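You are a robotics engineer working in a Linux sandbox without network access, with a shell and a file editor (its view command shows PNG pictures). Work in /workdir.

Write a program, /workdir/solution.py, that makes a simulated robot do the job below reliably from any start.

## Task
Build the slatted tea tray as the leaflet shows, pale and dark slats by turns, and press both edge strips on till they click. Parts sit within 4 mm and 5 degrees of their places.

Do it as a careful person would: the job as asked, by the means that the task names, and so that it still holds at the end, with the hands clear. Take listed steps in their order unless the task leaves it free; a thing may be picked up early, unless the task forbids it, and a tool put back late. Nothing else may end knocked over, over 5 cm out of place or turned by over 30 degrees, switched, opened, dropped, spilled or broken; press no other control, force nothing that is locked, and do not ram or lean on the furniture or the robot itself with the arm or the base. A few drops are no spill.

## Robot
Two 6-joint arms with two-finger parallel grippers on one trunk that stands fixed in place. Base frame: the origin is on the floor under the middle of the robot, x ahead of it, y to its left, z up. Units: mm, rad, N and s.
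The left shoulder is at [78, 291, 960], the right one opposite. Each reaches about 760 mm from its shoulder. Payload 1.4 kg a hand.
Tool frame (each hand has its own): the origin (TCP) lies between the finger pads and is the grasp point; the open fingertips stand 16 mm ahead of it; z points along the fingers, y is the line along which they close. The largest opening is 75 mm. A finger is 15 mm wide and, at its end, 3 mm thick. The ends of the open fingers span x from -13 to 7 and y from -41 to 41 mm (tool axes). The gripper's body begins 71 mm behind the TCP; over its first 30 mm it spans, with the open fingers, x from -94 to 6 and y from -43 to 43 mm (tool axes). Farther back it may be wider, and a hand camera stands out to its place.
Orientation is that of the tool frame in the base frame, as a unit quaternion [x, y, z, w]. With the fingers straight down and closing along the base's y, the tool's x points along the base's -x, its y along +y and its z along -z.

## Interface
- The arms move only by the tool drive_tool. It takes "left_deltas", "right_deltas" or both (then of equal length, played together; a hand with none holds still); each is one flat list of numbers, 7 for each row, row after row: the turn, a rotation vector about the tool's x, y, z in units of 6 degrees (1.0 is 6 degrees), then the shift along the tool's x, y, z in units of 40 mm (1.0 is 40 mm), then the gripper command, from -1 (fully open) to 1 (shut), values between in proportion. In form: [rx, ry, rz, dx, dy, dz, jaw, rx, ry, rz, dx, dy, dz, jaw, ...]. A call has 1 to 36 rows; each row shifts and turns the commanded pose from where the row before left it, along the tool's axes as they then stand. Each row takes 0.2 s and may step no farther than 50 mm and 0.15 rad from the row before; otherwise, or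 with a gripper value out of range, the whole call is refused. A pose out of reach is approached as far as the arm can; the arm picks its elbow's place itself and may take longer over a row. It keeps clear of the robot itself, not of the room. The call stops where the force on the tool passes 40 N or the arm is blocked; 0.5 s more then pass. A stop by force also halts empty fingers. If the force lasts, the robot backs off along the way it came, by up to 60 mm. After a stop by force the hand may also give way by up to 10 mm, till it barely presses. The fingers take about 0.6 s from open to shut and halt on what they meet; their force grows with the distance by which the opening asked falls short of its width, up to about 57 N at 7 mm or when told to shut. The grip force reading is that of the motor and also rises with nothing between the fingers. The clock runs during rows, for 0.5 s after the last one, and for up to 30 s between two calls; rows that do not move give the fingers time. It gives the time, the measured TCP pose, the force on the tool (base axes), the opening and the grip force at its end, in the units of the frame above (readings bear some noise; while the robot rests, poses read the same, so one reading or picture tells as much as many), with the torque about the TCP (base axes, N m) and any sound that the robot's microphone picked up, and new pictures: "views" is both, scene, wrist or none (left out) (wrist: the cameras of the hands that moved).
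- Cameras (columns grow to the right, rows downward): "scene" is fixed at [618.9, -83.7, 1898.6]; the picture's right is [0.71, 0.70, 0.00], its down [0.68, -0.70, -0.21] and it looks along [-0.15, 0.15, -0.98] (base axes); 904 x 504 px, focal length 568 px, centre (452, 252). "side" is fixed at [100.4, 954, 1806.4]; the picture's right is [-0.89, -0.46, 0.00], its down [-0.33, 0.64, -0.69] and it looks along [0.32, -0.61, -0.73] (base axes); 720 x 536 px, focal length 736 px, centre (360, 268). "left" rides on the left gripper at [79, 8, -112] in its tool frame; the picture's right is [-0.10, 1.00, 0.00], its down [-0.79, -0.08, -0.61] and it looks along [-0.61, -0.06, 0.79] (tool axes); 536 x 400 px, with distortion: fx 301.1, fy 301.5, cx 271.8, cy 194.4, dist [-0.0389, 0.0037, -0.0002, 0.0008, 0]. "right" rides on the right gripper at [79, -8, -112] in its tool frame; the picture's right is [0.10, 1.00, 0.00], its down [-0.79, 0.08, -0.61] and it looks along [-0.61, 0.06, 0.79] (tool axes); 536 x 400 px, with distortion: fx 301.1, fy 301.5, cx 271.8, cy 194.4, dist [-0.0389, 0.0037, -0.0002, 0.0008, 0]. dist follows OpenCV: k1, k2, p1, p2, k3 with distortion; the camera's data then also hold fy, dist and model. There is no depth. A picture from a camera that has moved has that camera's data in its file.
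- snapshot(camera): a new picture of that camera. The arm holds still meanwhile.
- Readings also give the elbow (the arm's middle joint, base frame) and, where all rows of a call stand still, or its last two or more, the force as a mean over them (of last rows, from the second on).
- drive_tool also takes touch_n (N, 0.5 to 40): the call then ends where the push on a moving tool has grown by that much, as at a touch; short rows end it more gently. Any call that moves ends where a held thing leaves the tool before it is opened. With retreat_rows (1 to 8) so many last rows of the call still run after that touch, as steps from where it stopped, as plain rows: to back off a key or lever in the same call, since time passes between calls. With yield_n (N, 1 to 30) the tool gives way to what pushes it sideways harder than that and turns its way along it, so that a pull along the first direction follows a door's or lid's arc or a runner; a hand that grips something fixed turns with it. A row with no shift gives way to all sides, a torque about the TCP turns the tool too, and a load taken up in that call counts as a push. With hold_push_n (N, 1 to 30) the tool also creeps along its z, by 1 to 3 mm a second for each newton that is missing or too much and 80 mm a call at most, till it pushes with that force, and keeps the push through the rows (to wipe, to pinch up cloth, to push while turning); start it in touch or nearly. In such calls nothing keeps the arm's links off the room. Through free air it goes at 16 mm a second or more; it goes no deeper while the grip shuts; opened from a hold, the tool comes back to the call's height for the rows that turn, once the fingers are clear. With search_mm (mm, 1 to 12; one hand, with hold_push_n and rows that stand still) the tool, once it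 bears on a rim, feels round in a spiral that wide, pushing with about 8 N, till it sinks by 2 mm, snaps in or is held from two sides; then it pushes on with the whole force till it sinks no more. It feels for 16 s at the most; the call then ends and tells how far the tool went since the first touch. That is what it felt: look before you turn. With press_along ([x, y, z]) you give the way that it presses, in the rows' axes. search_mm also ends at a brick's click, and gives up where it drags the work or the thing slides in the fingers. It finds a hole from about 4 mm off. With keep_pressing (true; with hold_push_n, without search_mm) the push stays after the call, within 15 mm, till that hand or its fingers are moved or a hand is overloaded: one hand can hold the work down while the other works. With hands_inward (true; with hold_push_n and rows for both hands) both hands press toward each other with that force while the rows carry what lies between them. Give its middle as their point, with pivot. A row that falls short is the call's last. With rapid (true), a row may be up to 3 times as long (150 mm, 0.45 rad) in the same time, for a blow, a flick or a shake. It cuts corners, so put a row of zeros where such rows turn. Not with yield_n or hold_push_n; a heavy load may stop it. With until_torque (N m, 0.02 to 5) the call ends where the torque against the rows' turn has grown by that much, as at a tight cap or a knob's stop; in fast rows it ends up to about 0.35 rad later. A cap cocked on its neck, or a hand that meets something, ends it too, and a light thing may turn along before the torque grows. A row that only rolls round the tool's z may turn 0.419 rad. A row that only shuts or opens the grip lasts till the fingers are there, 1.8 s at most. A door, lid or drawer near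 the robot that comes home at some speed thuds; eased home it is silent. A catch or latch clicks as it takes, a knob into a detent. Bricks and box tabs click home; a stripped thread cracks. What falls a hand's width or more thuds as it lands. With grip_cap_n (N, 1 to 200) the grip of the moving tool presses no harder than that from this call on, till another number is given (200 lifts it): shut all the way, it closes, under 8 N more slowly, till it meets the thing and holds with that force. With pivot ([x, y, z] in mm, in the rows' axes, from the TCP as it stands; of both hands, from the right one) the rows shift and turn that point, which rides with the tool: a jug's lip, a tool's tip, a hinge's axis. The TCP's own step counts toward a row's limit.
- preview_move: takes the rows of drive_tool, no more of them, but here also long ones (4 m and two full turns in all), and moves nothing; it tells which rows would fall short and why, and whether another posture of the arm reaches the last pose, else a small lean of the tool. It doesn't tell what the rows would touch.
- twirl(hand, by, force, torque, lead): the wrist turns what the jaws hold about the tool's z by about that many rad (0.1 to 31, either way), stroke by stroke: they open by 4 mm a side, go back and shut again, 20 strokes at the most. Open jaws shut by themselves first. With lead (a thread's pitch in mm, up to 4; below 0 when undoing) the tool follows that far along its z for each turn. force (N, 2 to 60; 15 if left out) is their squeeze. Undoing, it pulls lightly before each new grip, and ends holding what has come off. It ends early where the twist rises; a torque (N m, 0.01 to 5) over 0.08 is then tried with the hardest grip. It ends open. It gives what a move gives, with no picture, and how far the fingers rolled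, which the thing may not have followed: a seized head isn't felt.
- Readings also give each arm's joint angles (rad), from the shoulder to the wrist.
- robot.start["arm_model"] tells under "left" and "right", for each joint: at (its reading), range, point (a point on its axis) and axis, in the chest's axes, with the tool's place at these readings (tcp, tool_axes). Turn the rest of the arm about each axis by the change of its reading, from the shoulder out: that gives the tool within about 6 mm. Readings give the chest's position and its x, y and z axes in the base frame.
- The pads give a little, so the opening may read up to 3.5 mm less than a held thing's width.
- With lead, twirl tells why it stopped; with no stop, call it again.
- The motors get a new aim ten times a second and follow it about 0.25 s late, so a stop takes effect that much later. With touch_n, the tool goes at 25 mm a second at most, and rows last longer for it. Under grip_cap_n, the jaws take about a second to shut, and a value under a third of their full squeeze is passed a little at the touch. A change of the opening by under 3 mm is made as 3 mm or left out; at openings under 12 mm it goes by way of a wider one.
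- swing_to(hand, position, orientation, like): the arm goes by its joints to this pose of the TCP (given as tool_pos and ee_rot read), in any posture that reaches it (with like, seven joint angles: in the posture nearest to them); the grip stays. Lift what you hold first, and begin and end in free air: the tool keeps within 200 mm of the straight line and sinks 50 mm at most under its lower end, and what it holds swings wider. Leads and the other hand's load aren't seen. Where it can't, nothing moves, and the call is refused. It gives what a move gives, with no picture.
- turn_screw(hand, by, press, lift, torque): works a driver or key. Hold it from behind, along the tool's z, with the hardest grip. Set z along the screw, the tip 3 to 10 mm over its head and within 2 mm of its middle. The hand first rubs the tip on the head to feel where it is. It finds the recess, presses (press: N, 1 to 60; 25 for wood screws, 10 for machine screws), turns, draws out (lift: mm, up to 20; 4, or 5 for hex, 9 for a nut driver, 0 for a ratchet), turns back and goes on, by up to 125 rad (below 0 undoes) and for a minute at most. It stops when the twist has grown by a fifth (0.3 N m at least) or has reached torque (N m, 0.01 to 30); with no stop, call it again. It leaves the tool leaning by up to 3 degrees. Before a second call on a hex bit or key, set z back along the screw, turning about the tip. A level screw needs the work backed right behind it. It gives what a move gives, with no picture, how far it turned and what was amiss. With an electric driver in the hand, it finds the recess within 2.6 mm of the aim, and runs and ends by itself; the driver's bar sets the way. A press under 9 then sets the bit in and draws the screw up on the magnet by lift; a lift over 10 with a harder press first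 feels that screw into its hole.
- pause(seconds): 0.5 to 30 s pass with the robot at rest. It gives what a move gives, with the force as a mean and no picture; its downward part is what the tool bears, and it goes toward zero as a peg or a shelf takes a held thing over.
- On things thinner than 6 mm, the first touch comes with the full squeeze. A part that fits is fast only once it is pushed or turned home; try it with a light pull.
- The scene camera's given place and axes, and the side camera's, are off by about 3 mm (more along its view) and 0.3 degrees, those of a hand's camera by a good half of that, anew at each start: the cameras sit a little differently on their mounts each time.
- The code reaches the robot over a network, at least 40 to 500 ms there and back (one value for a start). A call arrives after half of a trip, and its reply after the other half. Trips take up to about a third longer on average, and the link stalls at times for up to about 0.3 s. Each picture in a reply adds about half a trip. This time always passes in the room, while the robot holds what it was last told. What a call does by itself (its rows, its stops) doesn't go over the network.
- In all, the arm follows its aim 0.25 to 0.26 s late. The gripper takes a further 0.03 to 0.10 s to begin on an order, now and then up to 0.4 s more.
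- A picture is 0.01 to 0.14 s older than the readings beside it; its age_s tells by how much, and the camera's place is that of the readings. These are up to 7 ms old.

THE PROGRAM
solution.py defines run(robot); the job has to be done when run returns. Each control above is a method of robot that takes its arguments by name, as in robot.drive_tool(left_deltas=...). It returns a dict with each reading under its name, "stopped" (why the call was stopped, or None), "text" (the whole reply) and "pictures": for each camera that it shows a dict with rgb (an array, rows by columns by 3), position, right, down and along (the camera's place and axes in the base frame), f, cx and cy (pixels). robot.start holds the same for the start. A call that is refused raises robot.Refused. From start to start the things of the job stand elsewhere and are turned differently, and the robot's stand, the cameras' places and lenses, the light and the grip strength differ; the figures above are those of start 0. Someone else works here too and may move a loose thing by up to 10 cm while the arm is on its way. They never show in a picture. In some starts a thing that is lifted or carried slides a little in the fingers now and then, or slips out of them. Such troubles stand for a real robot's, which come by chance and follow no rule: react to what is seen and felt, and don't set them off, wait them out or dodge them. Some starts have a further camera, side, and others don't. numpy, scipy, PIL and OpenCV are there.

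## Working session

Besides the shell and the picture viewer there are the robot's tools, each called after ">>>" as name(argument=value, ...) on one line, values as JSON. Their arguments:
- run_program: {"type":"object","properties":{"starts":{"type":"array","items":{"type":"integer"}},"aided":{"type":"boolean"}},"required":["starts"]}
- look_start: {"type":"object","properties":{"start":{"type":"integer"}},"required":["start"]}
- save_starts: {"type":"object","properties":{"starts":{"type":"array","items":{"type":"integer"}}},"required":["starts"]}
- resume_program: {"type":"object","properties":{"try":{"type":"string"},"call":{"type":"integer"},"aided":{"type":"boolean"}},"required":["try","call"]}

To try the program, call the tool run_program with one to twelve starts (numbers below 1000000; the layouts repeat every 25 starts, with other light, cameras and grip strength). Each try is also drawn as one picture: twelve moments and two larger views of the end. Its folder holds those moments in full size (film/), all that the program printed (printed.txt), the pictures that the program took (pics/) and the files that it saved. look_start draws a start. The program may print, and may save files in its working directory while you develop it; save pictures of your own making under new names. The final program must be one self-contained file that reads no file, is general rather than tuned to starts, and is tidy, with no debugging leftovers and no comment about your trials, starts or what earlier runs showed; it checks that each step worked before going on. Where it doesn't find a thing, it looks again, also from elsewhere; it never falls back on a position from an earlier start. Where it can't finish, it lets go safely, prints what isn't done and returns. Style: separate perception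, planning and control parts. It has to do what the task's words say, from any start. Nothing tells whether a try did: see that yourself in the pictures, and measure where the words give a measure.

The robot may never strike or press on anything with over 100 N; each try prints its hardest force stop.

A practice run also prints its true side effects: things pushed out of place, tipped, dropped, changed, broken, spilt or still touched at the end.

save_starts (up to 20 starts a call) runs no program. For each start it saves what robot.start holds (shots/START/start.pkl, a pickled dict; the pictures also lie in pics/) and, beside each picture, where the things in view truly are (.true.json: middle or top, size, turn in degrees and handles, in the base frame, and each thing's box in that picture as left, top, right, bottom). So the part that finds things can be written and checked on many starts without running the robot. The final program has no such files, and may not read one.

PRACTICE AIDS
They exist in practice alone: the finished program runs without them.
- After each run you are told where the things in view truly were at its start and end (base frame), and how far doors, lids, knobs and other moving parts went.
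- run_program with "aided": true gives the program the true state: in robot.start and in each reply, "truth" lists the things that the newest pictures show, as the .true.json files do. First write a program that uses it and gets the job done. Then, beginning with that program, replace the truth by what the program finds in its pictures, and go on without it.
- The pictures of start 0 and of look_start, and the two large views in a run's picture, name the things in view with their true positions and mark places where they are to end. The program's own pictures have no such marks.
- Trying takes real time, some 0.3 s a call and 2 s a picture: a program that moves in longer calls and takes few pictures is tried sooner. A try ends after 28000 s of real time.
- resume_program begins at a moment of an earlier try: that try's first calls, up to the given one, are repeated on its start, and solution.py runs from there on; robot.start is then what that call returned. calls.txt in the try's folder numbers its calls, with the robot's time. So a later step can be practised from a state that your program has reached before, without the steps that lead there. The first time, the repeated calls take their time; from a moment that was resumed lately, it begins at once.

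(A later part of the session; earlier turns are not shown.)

```bash
cd /workdir && cat src/c_fit.py
```

```text
# ======================================================================================
# Perception: fitting the models' edges to pictures
# ======================================================================================

class Node:
    """An uncertain pose, relative to its parent. With no spread it is taken as known."""

    def __init__(self, local, sigma=None, parent=None):
        self.local, self.parent = local, parent
        self.expect(local, sigma)

    def expect(self, local, sigma):
        """Sets the prior, from six standard deviations or from their covariance."""
        self.local = self.mean = local
        self.covariance = np.diag(np.square(sigma)) if np.ndim(sigma) == 1 else sigma
        self.information = None if sigma is None else np.linalg.inv(self.covariance)

    @property
    def pose(self):
        return self.local if self.parent is None else self.parent.pose @ self.local

    def chain(self):
        return [self] + (self.parent.chain() if self.parent else [])


class Body:
    """A shape that rides on a node."""

    def __init__(self, shape, node):
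        self.shape, self.node = shape, node

    @property
    def pose(self):
        return self.node.pose


class View:
    """A picture with its camera, the robot's bodies that may hide things, and where the table is bare."""

    def __init__(self, picture, node, screens=(), ground=None):
        self.image = cv2.GaussianBlur(picture["rgb"].astype(np.float32), (0, 0), 0.6)
        self.focal = np.array([picture["f"], picture.get("fy", picture["f"])])
        self.centre = np.array([picture["cx"], picture["cy"]]) - 0.5
        self.lens = np.asarray(picture.get("dist", np.zeros(5)), float)
        self.node, self.screens, self.ground = node, list(screens), ground

    def project(self, points):
        """Pixels of points given in the base frame; far off the picture for those out of view."""
        seen = transform(inverse(self.node.pose), points)
        depth = np.maximum(seen[..., 2], 1.0)
        x, y = seen[..., 0] / depth, seen[..., 1] / depth
        k1, k2, p1, p2, _ = self.lens
        square = np.minimum(x * x + y * y, 4.0)
        radial = 1 + square * (k1 + square * k2)
        bent = np.stack([x * radial + 2 * p1 * x * y + p2 * (square + 2 * x * x),
                         y * radial + p1 * (square + 2 * y * y) + 2 * p2 * x * y], axis=-1)
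        return np.where(((seen[..., 2] > 20) & (square < 4))[..., None], bent * self.focal + self.centre, -1e4)

    def contains(self, pixels, margin=3):
        height, width = self.image.shape[:2]
        return ((pixels >= margin) & (pixels <= np.array([width, height]) - 1 - margin)).all(axis=-1)

    def colours(self, pixels):
        """Colours at a table of pixels."""
        return cv2.remap(self.image, pixels.astype(np.float32), None, cv2.INTER_LINEAR,
                         borderMode=cv2.BORDER_REPLICATE)

    def cast(self, targets, bodies):
        """What the camera sees toward each target: the share of the way, material and normal."""
        origin = self.node.pose[:3, 3]
        rays = targets - origin
        share = np.where(rays[:, 2] < -1e-6, (TABLE_Z - 0.3 - origin[2]) / np.minimum(rays[:, 2], -1e-6), 1e6)
        material, normal = np.full(len(rays), TABLE), np.tile(UP, (len(rays), 1))
        if self.ground is not None:
            material[~self.ground[cells_of(origin + rays * share[:, None])]] = OTHER
        for body in list(bodies) + self.screens:
            place = body.pose
            start, local = transform(inverse(place), origin), rays @ place[:3, :3]
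            near = np.arange(len(rays))
            if body.shape.bounds.depth(start) > 0:
                near = np.flatnonzero(np.isfinite(body.shape.bounds.hit(start, local)[0]))
            for solid in body.shape.solids if len(near) else ():
                entry, face = solid.hit(start, local[near])
                nearer = entry < share[near]
                rows = near[nearer]
                share[rows], material[rows] = entry[nearer], solid.material
                normal[rows] = face[nearer] @ place[:3, :3].T
        return share, material, normal


SINK = 1.0


def expected_colour(material, normal):
    return COLOURS[material] * (0.6 + 0.4 * np.clip(normal[:, 2:], -0.3, 1))


def hue(colours):
    """Two colour ratios, which shade leaves as they are."""
    return -np.diff(np.log(colours + 4), axis=-1)


class Outline:
    """The edge points of one body that one view should show, and the step in colour across each."""

    LEAST_CONTRAST = 18.0
    CLEAR_HUE_STEP = 0.25

    def __init__(self, view, body, bodies):
        self.view, self.body = view, body
        shape, place = body.shape, body.pose
        points = transform(place, shape.points)
        self.resting = np.outer(points[:, 2] < TABLE_Z + FEET_Z + 0.5, UP)
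        sight = unit(view.node.pose[:3, 3] - points) @ place[:3, :3]
        facing = np.maximum((sight * shape.first_faces).sum(1), (sight * shape.second_faces).sum(1))
        self.rows = np.flatnonzero((facing > 0.05) & view.contains(view.project(points)))
        self.contrast, self.hue_step = np.zeros((0, 3)), np.zeros((0, 2))
        if len(self.rows):
            self._keep_visible(points[self.rows], bodies)
        self.found = self.normals = np.zeros((len(self.rows), 2))
        self.weights = np.zeros(len(self.rows))

    def _keep_visible(self, points, bodies):
        view = self.view
        sight = points - view.node.pose[:3, 3]
        distance = np.linalg.norm(sight, axis=1)
        across = unit(np.cross(sight, self.body.shape.tangents[self.rows] @ self.body.pose[:3, :3].T))
        pixel = across * (distance / view.focal[0])[:, None]
        offsets = (-2.2, -0.3, 0.3, 2.2, 0.0)
        targets = np.vstack([points + offset * pixel for offset in offsets])
        share, material, normal = view.cast(targets, bodies)
        colour = expected_colour(material, normal).reshape(len(offsets), -1, 3)
        share, material = share.reshape(len(offsets), -1), material.reshape(len(offsets), -1)
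        contrast = colour[2] - colour[1]
        size = np.linalg.norm(contrast, axis=1)
        beside = np.linalg.norm(colour[0] - colour[1], axis=1) + np.linalg.norm(colour[3] - colour[2], axis=1)
        keep = ((1 - share[4]) * distance < 0.6) & (material != OTHER).all(axis=0) & (size > self.LEAST_CONTRAST)
        keep &= beside < 0.8 * size
        toward = view.project(points + pixel) - view.project(points)
        self.rows = self.rows[keep]
        flip = np.sign((self.geometry()[2] * toward[keep]).sum(1))
        self.contrast = contrast[keep] * flip[:, None]
        self.hue_step = (hue(colour[2]) - hue(colour[1]))[keep] * flip[:, None]

    def __len__(self):
        return len(self.rows)

    def points(self):
        """The points in the base frame. Edges that rest on the table show a little above it."""
        return transform(self.body.pose, self.body.shape.points[self.rows]) + self.resting[self.rows] * SINK

    def geometry(self):
        """The points in the base frame, their pixels, the edges' normals and spacing in pixels."""
        shape, place, points = self.body.shape, self.body.pose, self.points()
        pixels = self.view.project(points)
        along = (self.view.project(points + 0.1 * shape.tangents[self.rows] @ place[:3, :3].T) - pixels) * 10
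        return points, pixels, unit(along[:, ::-1] * (1, -1)), np.linalg.norm(along, axis=1)

    def response(self, reach):
        """How much the picture looks like the expected step, each half pixel along the normals.

        Shadows may turn a step in brightness round, so between unlike hues it is the hue that tells.
        """
        _, pixels, normals, spacing = self.geometry()
        offsets = np.arange(-reach - 1.5, reach + 1.51, 0.5)
        line = pixels[:, None] + offsets[:, None] * normals[:, None]
        along = (normals[:, ::-1] * (1, -1) * np.minimum(spacing / 3, 2.0)[:, None])[:, None]
        profile = sum(self.view.colours(line + k * along) for k in (-1, 0, 1)) / 3
        steps, hues = profile[:, 5:-1] - profile[:, 1:-5], hue(profile)
        size, hue_size = (np.linalg.norm(step, axis=1)[:, None] for step in (self.contrast, self.hue_step))
        agreement = np.einsum("nkc,nc->nk", hues[:, 6:] - hues[:, :-6], self.hue_step) / np.maximum(hue_size, 0.1) ** 2
        by_hue = hue_size > self.CLEAR_HUE_STEP
        strength = np.where(by_hue, np.linalg.norm(steps, axis=2) * np.clip(2.5 * agreement - 0.25, -1, 1),
                            np.einsum("nkc,nc->nk", steps, unit(self.contrast)))
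        size = np.where(by_hue, np.minimum(size, 60), size)
        return offsets[3:-3], strength / size, size[:, 0]

    def measure(self, reach):
        """Seeks each point's edge within so many pixels."""
        _, pixels, self.normals, spacing = self.geometry()
        offsets, response, size = self.response(reach)
        middle = response[:, 1:-1]
        peaks = (middle >= response[:, :-2]) & (middle > response[:, 2:]) & (middle > 0.1) & (middle * size[:, None] > 5)
        score = np.where(peaks, np.minimum(middle, 0.45) * np.exp(-(offsets[1:-1] / reach) ** 2), 0)
        rows, best = np.arange(len(self)), score.argmax(axis=1) + 1
        before, peak, after = (response[rows, best + k] for k in (-1, 0, 1))
        fine = np.clip(0.25 * (after - before) / np.maximum(2 * peak - before - after, 1e-6), -0.25, 0.25)
        self.found = pixels + (offsets[best] + fine)[:, None] * self.normals
        self.weights = (score.max(axis=1) > 0) * np.minimum(spacing / 6, 1) * np.clip(peak * size / 30, 0, 1)
        self.weights *= 1 - 0.8 * self.resting[self.rows, 2]

    def misses(self):
        """How far, in pixels, each point lies from the edge found for it."""
        return ((self.geometry()[1] - self.found) * self.normals).sum(1)

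    def support(self):
        """How many points lie on an edge in the picture, and of how many. Faint edges count less."""
        worth = np.where(np.linalg.norm(self.hue_step, axis=1) > 0.1, 1.0, 0.3)
        return np.array([worth @ ((self.weights > 0) & (np.abs(self.misses()) < 1.2)), worth.sum()])

    def jacobians(self):
        """For each uncertain node, how the misses change with a step of it."""
        points = self.points()
        pixels = self.view.project(points)
        slope = np.stack([((self.view.project(points + 0.05 * axis) - pixels) * self.normals).sum(1) * 20
                          for axis in np.eye(3)], axis=1)
        of_body, of_view = self.body.node.chain(), self.view.node.chain()
        for node in of_body + of_view:
            if node.information is not None and (node in of_body) != (node in of_view):
                place = node.pose
                local = slope @ place[:3, :3] * (1 if node in of_body else -1)
                yield node, np.c_[local, np.cross(transform(inverse(place), points), local)]


PIXEL_NOISE = 0.8


def adjust(outlines, nodes, tolerance):
    """One robust Gauss-Newton step on the nodes. Returns the posterior information matrix."""
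    where = {node: slice(6 * k, 6 * k + 6) for k, node in enumerate(nodes)}
    information, gradient = np.zeros((6 * len(nodes),) * 2), np.zeros(6 * len(nodes))
    for node, block in where.items():
        information[block, block] += node.information
        gradient[block] += node.information @ step_between(node.mean, node.local)
    for outline in outlines:
        misses = outline.misses()
        weights = outline.weights / (1 + (misses / tolerance) ** 2) ** 2 / PIXEL_NOISE ** 2
        blocks = [(where[node], jacobian) for node, jacobian in outline.jacobians() if node in where]
        for block, jacobian in blocks:
            gradient[block] += jacobian.T @ (weights * misses)
            for other, second in blocks:
                information[block, other] += jacobian.T @ (weights[:, None] * second)
    step = -np.linalg.solve(information, gradient)
    for node, block in where.items():
        node.local = node.local @ step_pose(step[block])
    return information


def outlines_of(views, targets, bodies):
    every = (Outline(view, body, bodies) for view in views for body in targets)
    return [outline for outline in every if len(outline)]


def fit(views, targets, bodies, nodes, reaches=((8, 5), (3, 2))):
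    """Moves the nodes till the targets' edges lie on those in the pictures. Returns the outlines."""
    for stage in reaches:
        outlines = outlines_of(views, targets, bodies)
        for reach in stage:
            for outline in outlines:
                outline.measure(reach)
            for share in (0.8, 0.5):
                information = adjust(outlines, nodes, share * reach)
    covariance = np.linalg.inv(information)
    for k, node in enumerate(nodes):
        node.covariance = covariance[6 * k:6 * k + 6, 6 * k:6 * k + 6]
    return outlines


def camera_pose(picture):
    u, _, v = np.linalg.svd(np.c_[picture["right"], picture["down"], picture["along"]])
    return pose(picture["position"], u @ v)


def hand_bodies(node, opening, own_camera):
    bodies = [Body(PALM, node)] + [Body(FINGERS[side], Node(pose((0, side * opening / 2, 0)), parent=node))
                                   for side in SIDES]
    return bodies if own_camera else bodies + [Body(CAMERA_MOUNT, node)]


def slide_search(view, outlines, reach, turns=(0.0,)):
    """The turn of the camera that lays the outlines best on the picture's edges."""
    blurred = cv2.GaussianBlur(view.image, (0, 0), 2.0)
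    slopes = np.dstack([cv2.Sobel(blurred, -1, 1, 0), cv2.Sobel(blurred, -1, 0, 1)]) / 8
    points, _, normals, spacing = (np.concatenate(x) for x in zip(*(o.geometry() for o in outlines)))
    contrast = np.vstack([o.contrast for o in outlines])
    pick = np.flatnonzero(np.diff(np.floor(np.cumsum(spacing) / max(spacing.sum() / 400, 6)), prepend=0))
    size = np.linalg.norm(contrast[pick], axis=1)
    pattern = (normals[pick, :, None] * (contrast[pick] / size[:, None] ** 2)[:, None]).reshape(-1, 6)
    seen = transform(inverse(view.node.pose), points[pick])
    angles = np.arange(-reach, reach + 1e-9, 2.5 / view.focal[0])
    best = (-np.inf, None)
    for turn, tilt in itertools.product(turns, angles):
        vectors = np.c_[np.full(len(angles), tilt), angles, np.full(len(angles), turn)]
        turned = np.einsum("nj,kji->kni", seen, Rotation.from_rotvec(vectors).as_matrix())
        pixels = view.project(transform(view.node.pose, turned))
        column, row = np.clip(np.rint(pixels), 0, np.array(slopes.shape[1::-1]) - 1).astype(int).transpose(2, 0, 1)
        response = np.clip((slopes[row, column] * pattern).sum(-1) * 6, -0.3, 0.7) * view.contains(pixels)
        scores = response @ np.minimum(size / 120, 1)
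        if scores.max() > best[0]:
            best = (scores.max(), vectors[scores.argmax()])
    return pose(axes=rotation(best[1]))


def length_search(body, outlines, reach):
    """The shift of a body along its length that lays its ends and marks best on the pictures' edges."""
    start, shifts, scores = body.node.local, np.arange(-reach, reach + 0.1, 0.5), []
    crosswise = [np.abs(unit(body.shape.tangents[outline.rows])[:, 0]) < 0.8 for outline in outlines]
    for shift in shifts:
        body.node.local = start @ pose((shift, 0, 0))
        scores.append(sum((np.clip(outline.response(0)[1][rows, 0], -0.2, 0.7)
                           * np.minimum(outline.geometry()[3][rows] / 6, 1)).sum()
                          for outline, rows in zip(outlines, crosswise)))
    body.node.local = start
    scores = np.array(scores)
    return shifts[scores.argmax()] if scores.max() > 1.3 * scores[np.abs(shifts) <= 1].max() + 0.6 else 0.0
```

```bash
cd /workdir && cat src/d_survey.py src/e_kinematics.py src/f_world.py
```

```text
# ======================================================================================
# Perception: finding parts, and free room, in a picture of the whole table
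# ======================================================================================

CELL = 3.0
GRID = np.stack(np.meshgrid(np.arange(220, 920, CELL), np.arange(-680, 760, CELL), indexing="ij"), axis=-1)


def cells_of(points):
    """Row and column in the table's grid."""
    cells = np.rint((np.asarray(points)[..., :2] - GRID[0, 0]) / CELL).astype(int)
    return tuple(np.moveaxis(np.clip(cells, 0, np.array(GRID.shape[:2]) - 1), -1, 0))


def fill_hull(points):
    mask = np.zeros(GRID.shape[:2], np.uint8)
    corners = np.rint((points[:, 1::-1] - GRID[0, 0, ::-1]) / CELL * 16).astype(np.int32)
    return cv2.fillConvexPoly(mask, cv2.convexHull(corners), 1, shift=4) > 0


def distance_inside(mask):
    """How far each cell lies from the mask's border, in mm."""
    return (cv2.distanceTransform(mask.astype(np.uint8), cv2.DIST_L2, 5) - 0.5) * CELL


def grown(mask, margin):
    return distance_inside(~mask) <= margin


def ramp(values, low, high):
    return np.clip((values - low) / (high - low), 0, 1)


def template(size, yaw, smear):
    """Averaging kernels for a rectangle's inside, surround and ends. Its height smears it sideways."""
    half = np.ceil((np.hypot(*size[:2]) / 2 + np.linalg.norm(smear) + 20) / CELL)
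    cells = np.dstack(np.mgrid[-half:half + 1, -half:half + 1]) * CELL
    beyond = np.array([np.abs((cells + share * smear) @ rotation((0, 0, yaw))[:2, :2]) - size[:2] / 2
                       for share in (-0.5, 0, 0.5)])
    outside = beyond.max(axis=-1).min(axis=0)
    kernels = (ramp(outside, 0.5, -2.5) * ramp(outside, -30, -27), ramp(outside, 1.5, 4.5) * ramp(outside, 11, 8),
               ramp(outside, 4, 7) * ramp(outside, 20, 17) * ramp(beyond[1, ..., 1], 0.5, -2.5))
    return [(kernel / kernel.sum()).astype(np.float32) for kernel in kernels]


class TopView:
    """A picture laid out on the table's grid and sorted into materials."""

    LEAST_SCORE = 0.6

    def __init__(self, view):
        self.view = view
        self.table_colour = self._table_colour()
        self.bare = self.materials(0.0)[TABLE] > 0.5

    def _colours(self, height):
        pixels = self.view.project(np.dstack([GRID, np.full(GRID.shape[:2], TABLE_Z + height)]))
        return self.view.colours(pixels) + 4.0, self.view.contains(pixels)

    def _table_colour(self):
        """The bare table's colour in each cell, as the light falls."""
        colours, seen = self._colours(0.0)
        logs = np.log(colours)
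        middle = seen & (np.abs(GRID - (520, 30)) < (210, 480)).all(axis=-1)
        bright = middle & (logs[..., 2] > np.percentile(logs[middle][:, 2], 45))
        x, y = ((GRID - (520, 30)) / 400).transpose(2, 0, 1)
        terms = np.stack([np.ones_like(x), x, y, y * y], axis=-1)
        level = np.median(logs[bright], axis=0)
        for tolerance in (0.25, 0.15, 0.12):
            miss = logs - level
            alike = middle & (np.abs(miss[..., 1]) < tolerance) & (np.abs(miss[..., 0] - miss[..., 2]) < tolerance / 2.5)
            level = terms @ np.linalg.lstsq(terms[alike], logs[alike], rcond=None)[0]
        return np.exp(level)

    def materials(self, height):
        """For each material, how much each cell looks like it at this height over the table."""
        colours, seen = self._colours(height)
        red, light, blue = np.log(colours / self.table_colour).astype(np.float32).transpose(2, 0, 1)
        redder, yellower = cv2.medianBlur(red - light, 3), cv2.medianBlur(light - blue, 3)
        dim = seen * ramp(light, -0.25, -0.45)
        brown = dim * ramp(redder, 0.04, 0.1) * ramp(redder - yellower, 0.0, 0.07)
        return {TABLE: seen * ramp(light, -0.6, -0.45) * ramp(np.abs(yellower - 0.02), 0.085, 0.055)
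                * ramp(redder, 0.09, 0.05),
                PALE: seen * ramp(yellower, 0.08, 0.18) * ramp(yellower - redder, -0.03, 0.04),
                DARK: brown * ramp(redder, 0.14, 0.24), WALNUT: brown,
                BLACK: dim * ramp(yellower, 0.0, -0.05) * ramp(redder, 0.06, 0.02)}

    def silhouette(self, body, height):
        """The cells that a body covers in the picture."""
        origin = self.view.node.pose[:3, 3]
        corners = [solid.corners for solid in body.shape.solids if solid.material != BRASS]
        rays = transform(body.pose, np.vstack(corners)) - origin
        return fill_hull(origin + rays * ((TABLE_Z + height - origin[2]) / np.minimum(rays[:, 2:], -1.0)))

    def table_top(self):
        """The cells within the table's outline."""
        core = distance_inside(self.bare) > 8
        _, labels, stats, _ = cv2.connectedComponentsWithStats(core.astype(np.uint8))
        pieces = np.flatnonzero(stats[1:, cv2.CC_STAT_AREA] > 0.15 * stats[1:, cv2.CC_STAT_AREA].max()) + 1
        return fill_hull(GRID[self.bare & grown(np.isin(labels, pieces), 12)])

    def find(self, kind, count, known, table, materials):
        """The likeliest poses for so many parts of a kind, away from the bodies already known."""
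        height = min(kind.size[2], WALL_Z)
        maps = self.materials(height / 2)
        taken = np.zeros(GRID.shape[:2], bool)
        for body in known:
            taken |= self.silhouette(body, height / 2)
        alike = (np.max([maps[material] for material in materials], axis=0) * ~taken).astype(np.float32)
        inside = alike + np.float32(0.4) * taken
        around = (np.maximum(maps[TABLE], 0.7 * taken) * table + 0.7 * ~table * (1 - inside)).astype(np.float32)
        sight = np.array([520, 30, TABLE_Z]) - self.view.node.pose[:3, 3]
        smear = sight[:2] / sight[2] * height * (height > 30)
        yaws = np.linspace(0, np.pi, int(kind.size[0] / 4), endpoint=False)
        scores = np.array([sum(weight * cv2.filter2D(image, -1, kernel) for weight, image, kernel in
                               zip((1, 1, -0.6), (inside, around, alike * table), template(kind.size, yaw, smear))) - 1
                           for yaw in yaws])
        scores *= distance_inside(table) > 6
        found = []
        while len(found) < count and scores.max() > self.LEAST_SCORE:
            turn, row, column = np.unravel_index(scores.argmax(), scores.shape)
            found.append(flat_pose(*GRID[row, column], TABLE_Z, yaws[turn]))
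            scores *= ~grown(fill_hull(transform(found[-1], kind.shape.bounds.corners)), 9)
        return found


# ======================================================================================
# Planning: an arm's kinematics, and how far its hand truly lies from its readings
# ======================================================================================

def angle_about(axis, start, end):
    return np.arctan2(np.linalg.det([axis, start, end]), start @ end - (axis @ start) * (axis @ end))


class Kinematics:
    """A base swing, three parallel joints and a two-joint wrist, from the robot's own arm model."""

    def __init__(self, model, chest):
        used = [k for k, axis in enumerate(model["axis"]) if np.any(axis)]
        self.at, self.limits = np.array(model["at"])[used], np.array(model["range"])[used]
        self.axes, self.points = unit(np.array(model["axis"])[used]), np.array(model["point"])[used] + chest
        self.rest = pose(np.add(model["tcp"], chest), Rotation.from_matrix(np.transpose(model["tool_axes"])).as_matrix())
        self.wrist = self.points[5] + self.axes[5] * ((self.points[4] - self.points[5]) @ self.axes[5])
        self.base = self.points[0, :2]
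        self.links = np.diff(self.points[1:4], axis=0)
        self.lengths = np.linalg.norm(self.links, axis=1)

    def solve(self, tool):
        """The joint angles for a pose, and the room in mm that the tightest joint has left."""
        base, shoulder, _, wrist_hinge = self.points[:4]
        swing_axis, hinge, _, _, side_axis, roll_axis = self.axes
        move = tool @ inverse(self.rest)
        wrist = transform(move, self.wrist) - base
        swing = angle_about(swing_axis, self.wrist - base, wrist)
        back = rotation(-swing * swing_axis)
        turned = back @ move[:3, :3]
        side = np.arcsin(np.clip(hinge @ turned @ roll_axis, -1, 1)) - np.arcsin(hinge @ roll_axis)
        side *= np.sign(np.linalg.det([hinge, side_axis, roll_axis]))
        sideways = rotation(side * side_axis)
        tilt = angle_about(hinge, sideways @ roll_axis, turned @ roll_axis)
        tilted = rotation(tilt * hinge)
        roll = angle_about(roll_axis, side_axis, (tilted @ sideways).T @ turned @ side_axis)
        span = base + back @ wrist - tilted @ (self.wrist - wrist_hinge) - shoulder
        cosine = (span @ span - self.lengths @ self.lengths) / (2 * self.lengths.prod())
        bend = np.arccos(np.clip(cosine, -1, 1)) - angle_about(hinge, *self.links)
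        lift = angle_about(hinge, self.links[0] + rotation(bend * hinge) @ self.links[1], span)
        joints = wrap(self.at + (swing, lift, bend, tilt - lift - bend, side, roll))
        to_limits = min((joints - self.limits[:, 0]).min(), (self.limits[:, 1] - joints).min())
        return joints, min(self.lengths.sum() - np.linalg.norm(span), 100 * (to_limits - 0.1))

    def frames(self, joints):
        """The joints' axes and points at these angles."""
        move, axes, points = np.eye(4), [], []
        for axis, point, angle in zip(self.axes, self.points, joints - self.at):
            axes.append(move[:3, :3] @ axis)
            points.append(transform(move, point))
            turn = rotation(angle * axis)
            move = move @ pose(point - turn @ point, turn)
        return np.array(axes), np.array(points)

    def polar(self, tool):
        """A pose as heading, radius and height about the arm's base, and the hand's three angles."""
        x, y = tool[:2, 3] - self.base
        heading, (yaw, pitch, roll) = np.arctan2(y, x), hand_angles(tool[:3, :3])
        return np.array([heading, np.hypot(x, y), tool[2, 3], wrap(yaw - heading), pitch, roll])

    def from_polar(self, heading, radius, z, yaw, pitch=0.0, roll=0.0):
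        position = np.r_[self.base + radius * np.array([np.cos(heading), np.sin(heading)]), z]
        return pose(position, hand_axes(heading + yaw, pitch, roll))

    def within_reach(self, tool, room=1.0):
        """The pose itself, or the nearest in or out along the radius that the arm reaches."""
        outward = np.r_[unit(tool[:2, 3] - self.base), 0]
        for shift in sorted(np.arange(-200, 100, 2.0), key=abs):
            if self.solve(shifted(tool, shift * outward))[1] >= room:
                return shifted(tool, shift * outward)
        return None


class Calibration:
    """Learns the true tool pose from the hand camera: a Kalman filter over the arm's faults.

    These are the joints' offsets, scales and play, the seat of the base and of the tool, and a
    remainder that holds only near the place where it was seen.
    """

    REMAINDER = spread(1.0, 0.25)
    PER_LOOK = spread(0.6, 0.15)

    def __init__(self, kinematics, reading):
        self.kinematics, self.reading = kinematics, reading
        sigma = np.r_[np.repeat((2.5, 0.7), 6) * DEG, np.array([0.15, 0.03, 0.08, 0.05, 0.08, 0.1]) * DEG,
                      spread(10, 1), spread(3, 1.5), self.REMAINDER]
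        self.faults, self.covariance = np.zeros(len(sigma)), np.diag(sigma ** 2)
        self.play = np.zeros(6)

    def follow(self, reading):
        """Notes that the arm has moved."""
        turned = self.kinematics.solve(reading)[0] - self.kinematics.solve(self.reading)[0]
        self.play = np.clip(self.play + turned / (0.2 * DEG), -1, 1)
        travel = np.linalg.norm(step_between(self.reading, reading) * np.repeat((1, 200), 3))
        keep = np.ones(len(self.faults))
        keep[-6:] = np.exp(-travel / 300)
        self.faults *= keep
        self.covariance *= np.outer(keep, keep)
        self.covariance[-6:, -6:] += np.diag((1 - keep[-6:] ** 2) * self.REMAINDER ** 2)
        self.reading = reading

    def _effects(self, reading):
        """The step of the tool, in its own axes, for each fault."""
        joints = self.kinematics.solve(reading)[0]
        axes, points = self.kinematics.frames(joints)
        axes, points = np.vstack([axes, np.eye(3)]), np.vstack([points, np.tile(points[0], (3, 1))])
        back = reading[:3, :3]
        turns = np.c_[np.cross(axes, reading[:3, 3] - points) @ back, axes @ back].T
        return np.c_[turns[:, :6], turns[:, :6] * (joints - (0, 0.7, 1.2, 1.0, 1.57, 0)), turns[:, :6] * self.play,
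                     np.r_[back.T, np.zeros((3, 3))], turns[:, 6:], np.eye(6), np.eye(6)]

    def true_pose(self, reading):
        return reading @ step_pose(self._effects(reading) @ self.faults)

    def reading_for(self, true, rounds=3):
        reading = true
        for _ in range(rounds):
            reading = true @ inverse(step_pose(self._effects(reading) @ self.faults))
        return reading

    def move_tool(self, aside):
        self.faults[-11] += aside

    def expect(self, node):
        """Sets the tool's node to what is known before a picture is fitted."""
        self.covariance[-6:, -6:] += np.diag(self.PER_LOOK ** 2)
        effects = self._effects(self.reading)
        node.expect(self.true_pose(self.reading), effects @ self.covariance @ effects.T)

    def learn(self, node):
        effects = self._effects(self.reading)
        gain = self.covariance @ effects.T @ node.information
        self.faults += gain @ (step_between(self.reading, node.local) - effects @ self.faults)
        self.covariance -= gain @ (np.linalg.inv(node.information) - node.covariance) @ gain.T


# ======================================================================================
# Perception: what is known of the parts and the hands
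# ======================================================================================

LOST, LOOSE, HELD, SEATED = "lost", "loose", "held", "seated"


def lying(shift, turn_deg):
    """The spread of a part that lies flat."""
    return spread((shift, shift, 0.05), (0.02, 0.02, turn_deg))


USUAL_SPREAD = {LOOSE: lying(0.8, 0.5), HELD: spread((1.2, 0.4, 0.7), (0.5, 0.8, 0.3)),
                SEATED: spread((0.8, 0.5, 0.4), (0.6, 0.3, 0.3))}


class Part(Body):
    def __init__(self, kind):
        super().__init__(kind.shape, Node(pose()))
        self.kind, self.state, self.sigma = kind, LOST, None
        self.place = None           # its number among the kind's places, once it is seated
        self.match = None           # the share of its edges found in the last look, if it was in view

    def put(self, state, where, sigma, parent=None):
        self.state, self.sigma, self.node.parent = state, sigma, parent
        self.node.expect(where if parent is None else inverse(parent.pose) @ where, sigma)

    def lose(self):
        """It is no longer known where the part is; its pose is where it was last."""
        self.put(LOST, self.pose, None)
        self.place = None

    def footprint(self, where=None):
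        return fill_hull(transform(self.pose if where is None else where, self.shape.bounds.corners))


class Hand:
    def __init__(self, name, start):
        self.name, self.side = name, 1 if name == "left" else -1
        self.kinematics = Kinematics(start["arm_model"][name], np.array(start["chest position"]))
        reading = self.reading_in(start)
        self.calibration = Calibration(self.kinematics, reading)
        self.opening = start[name + "_opening"]
        self.node = Node(reading)
        self.mount = inverse(reading) @ camera_pose(start["pictures"][name])
        self.camera = Node(self.mount, parent=self.node)
        self.load = None

    def reading_in(self, reply):
        return pose(reply[self.name + "_tool_pos"], Rotation.from_quat(reply[self.name + "_ee_rot"]).as_matrix())

    def note(self, reading):
        self.calibration.follow(reading)
        self.node.local = self.calibration.true_pose(reading)

    @property
    def reading(self):
        return self.calibration.reading

    @property
    def pose(self):
        return self.node.pose

    def drop_load(self):
        self.load.lose()
        self.load = None

    def centre_on_load(self):
        """A held part lies midway between the pads, which tells how far aside the camera truly sits."""
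        aside = 0.6 * inverse(self.load.node.local)[1, 3] * -self.load.node.local[1, 1]
        for node in (self.camera, self.load.node):
            node.local = pose((0, -aside, 0)) @ node.local
        self.calibration.move_tool(aside)
        self.note(self.reading)

    def room(self, tool):
        """How much reach the arm has to spare at a true pose."""
        return self.kinematics.solve(self.calibration.reading_for(tool, 2))[1]


class World:
    LEAST_POINTS = 14
    GOOD_MATCH = 0.55

    def __init__(self, start):
        self.hands = [Hand(name, start) for name in ("left", "right")]
        self.parts = [Part(kind) for kind in KINDS for _ in range(kind.count)]
        self.frame = self.parts[0]
        self.cameras = {name: Node(camera_pose(picture), spread((3, 3, 5), 0.3))
                        for name, picture in start["pictures"].items() if name in ("scene", "side")}
        self.table = self.foreign = self.ground = None

    def those(self, state, kind=None):
        return [part for part in self.parts if part.state == state and kind in (None, part.kind)]

    def known(self):
        return [part for part in self.parts if part.state != LOST]

    def _screens(self, viewer):
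        return [body for hand in self.hands for body in hand_bodies(hand.node, hand.opening, hand is viewer)]

    def fixed_view(self, name, picture):
        return View(picture, self.cameras[name], self._screens(None), self.ground)

    def hand_view(self, hand, picture):
        return View(picture, hand.camera, self._screens(hand), self.ground)

    def free_distance(self, ignore=()):
        """For each cell of the table, the distance to the nearest thing on it."""
        taken = self.foreign.copy()
        for part in self.those(LOOSE):
            if part not in ignore:
                taken |= part.footprint()
        return distance_inside(~taken)

    def survey(self, view):
        """Seeks the lost parts in one view. Those that lie where they lay keep their poses."""
        top = TopView(view)
        table = top.table_top() if self.table is None else self.table
        fresh = []
        for kind in KINDS:
            lost = self.those(LOST, kind)
            loaded = kind is FRAME and self.those(SEATED)
            materials = (WALNUT, PALE, BLACK) if loaded else (kind.material,)
            known = [part for part in self.known() if part.state != SEATED or self.frame.state != LOST]
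            found = top.find(kind, len(lost), known, table, materials) if lost else []
            unclaimed = [where for where in found if not self._confirm(lost, where)]
            for part, where in zip(self.those(LOST, kind), unclaimed):
                yaw = yaw_of(part.pose) + wrap(yaw_of(where) - yaw_of(part.pose), np.pi)
                part.put(LOOSE, flat_pose(*where[:3, 3], yaw), lying(5, 3))
                fresh.append(part)
        if fresh:
            self._refine(view, fresh)
        if self.table is None:
            self._map_table(TopView(view))

    @staticmethod
    def _confirm(parts, where):
        same = [part for part in parts if part.sigma is not None and part.node.parent is None
                and np.linalg.norm((part.pose - where)[:2, 3]) < (14 if part.kind is FRAME else 8)
                and abs(wrap(yaw_of(part.pose) - yaw_of(where), np.pi)) < 6 * DEG]
        for part in same:
            part.put(LOOSE, part.pose, lying(3, 2))
        return bool(same)

    def _refine(self, view, fresh):
        nodes = [part.node for part in fresh]
        if self.table is not None and view.node.parent is None:
            nodes.append(view.node)
        fit([view], self.known(), self.known(), nodes, ((6, 4), (3, 2)))
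        for part in fresh:
            part.sigma = lying(2, 1.5)

    def _map_table(self, top):
        self.table = top.table_top()
        explained = np.any([grown(top.silhouette(part, 0.0), 12) for part in self.known()] + [top.bare], axis=0)
        self.foreign = grown(distance_inside(~explained & (distance_inside(self.table) > 12)) > 5, 8)
        self.ground = (distance_inside(self.table) > 6) & ~self.foreign

    def look(self, pictures, lengthwise=None):
        """Fits the hands and the parts to the hand cameras' pictures. Tells whether they fitted."""
        parts = self.known()
        for part in parts:
            part.node.expect(part.node.local, part.sigma)
        views = {hand: self.hand_view(hand, picture) for hand, picture in pictures.items()}
        for hand in views:
            hand.calibration.expect(hand.node)
        for hand, view in views.items():
            self._aim_roughly(hand, view)
        nodes = [hand.node for hand in views] + [part.node for part in parts]
        outlines = fit(views.values(), parts, parts, nodes, ((10, 6), (4, 2.5)))
        if lengthwise:
            shift = length_search(lengthwise, [each for each in outlines if each.body is lengthwise], 16)
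            if shift:
                lengthwise.node.expect(lengthwise.node.local @ pose((shift, 0, 0)), lengthwise.sigma)
        outlines = fit(views.values(), parts, parts, nodes, ((2.5, 2),))
        return self._accept(views, outlines)

    def _aim_roughly(self, hand, view):
        """Turns a hand whose pose is still vague till the picture roughly fits."""
        sigma = np.sqrt(np.diag(hand.node.covariance))
        reach = min(2.5 * np.hypot(sigma[:3].max() / 170, sigma[3:].max()), 10 * DEG)
        parts = self.known()
        outlines = outlines_of([view], [part for part in parts if part.state != HELD], parts)
        if reach > 2 * DEG and sum(map(len, outlines)) > self.LEAST_POINTS:
            steps = int(min(2.5 * sigma[3:].max() / (2 * DEG), 3))
            turn = slide_search(view, outlines, reach, np.arange(-steps, steps + 1) * 2 * DEG)
            hand.node.local = hand.camera.pose @ turn @ inverse(hand.camera.local)

    def _match(self, outlines):
        found, count = sum((outline.support() for outline in outlines), np.zeros(2))
        return found / count if count >= self.LEAST_POINTS else None

    def _accept(self, views, outlines):
        fitted = True
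        for hand, view in views.items():
            match = self._match([each for each in outlines if each.view is view and each.body.state != HELD])
            if match is not None and match > 0.45:
                hand.calibration.learn(hand.node)
            else:
                hand.node.local, fitted = hand.node.mean, False
        for part in self.known():
            part.match = self._match([outline for outline in outlines if outline.body is part])
            if fitted and self.sees(part):
                seen = np.sqrt(np.diag(part.node.covariance))
                part.sigma = np.maximum(seen, USUAL_SPREAD[part.state])
            else:
                part.node.local = part.node.mean
        for hand in views:
            if fitted and hand.load and self.sees(hand.load):
                hand.centre_on_load()
        return fitted

    def sees(self, part):
        return part.match is not None and part.match > self.GOOD_MATCH
```

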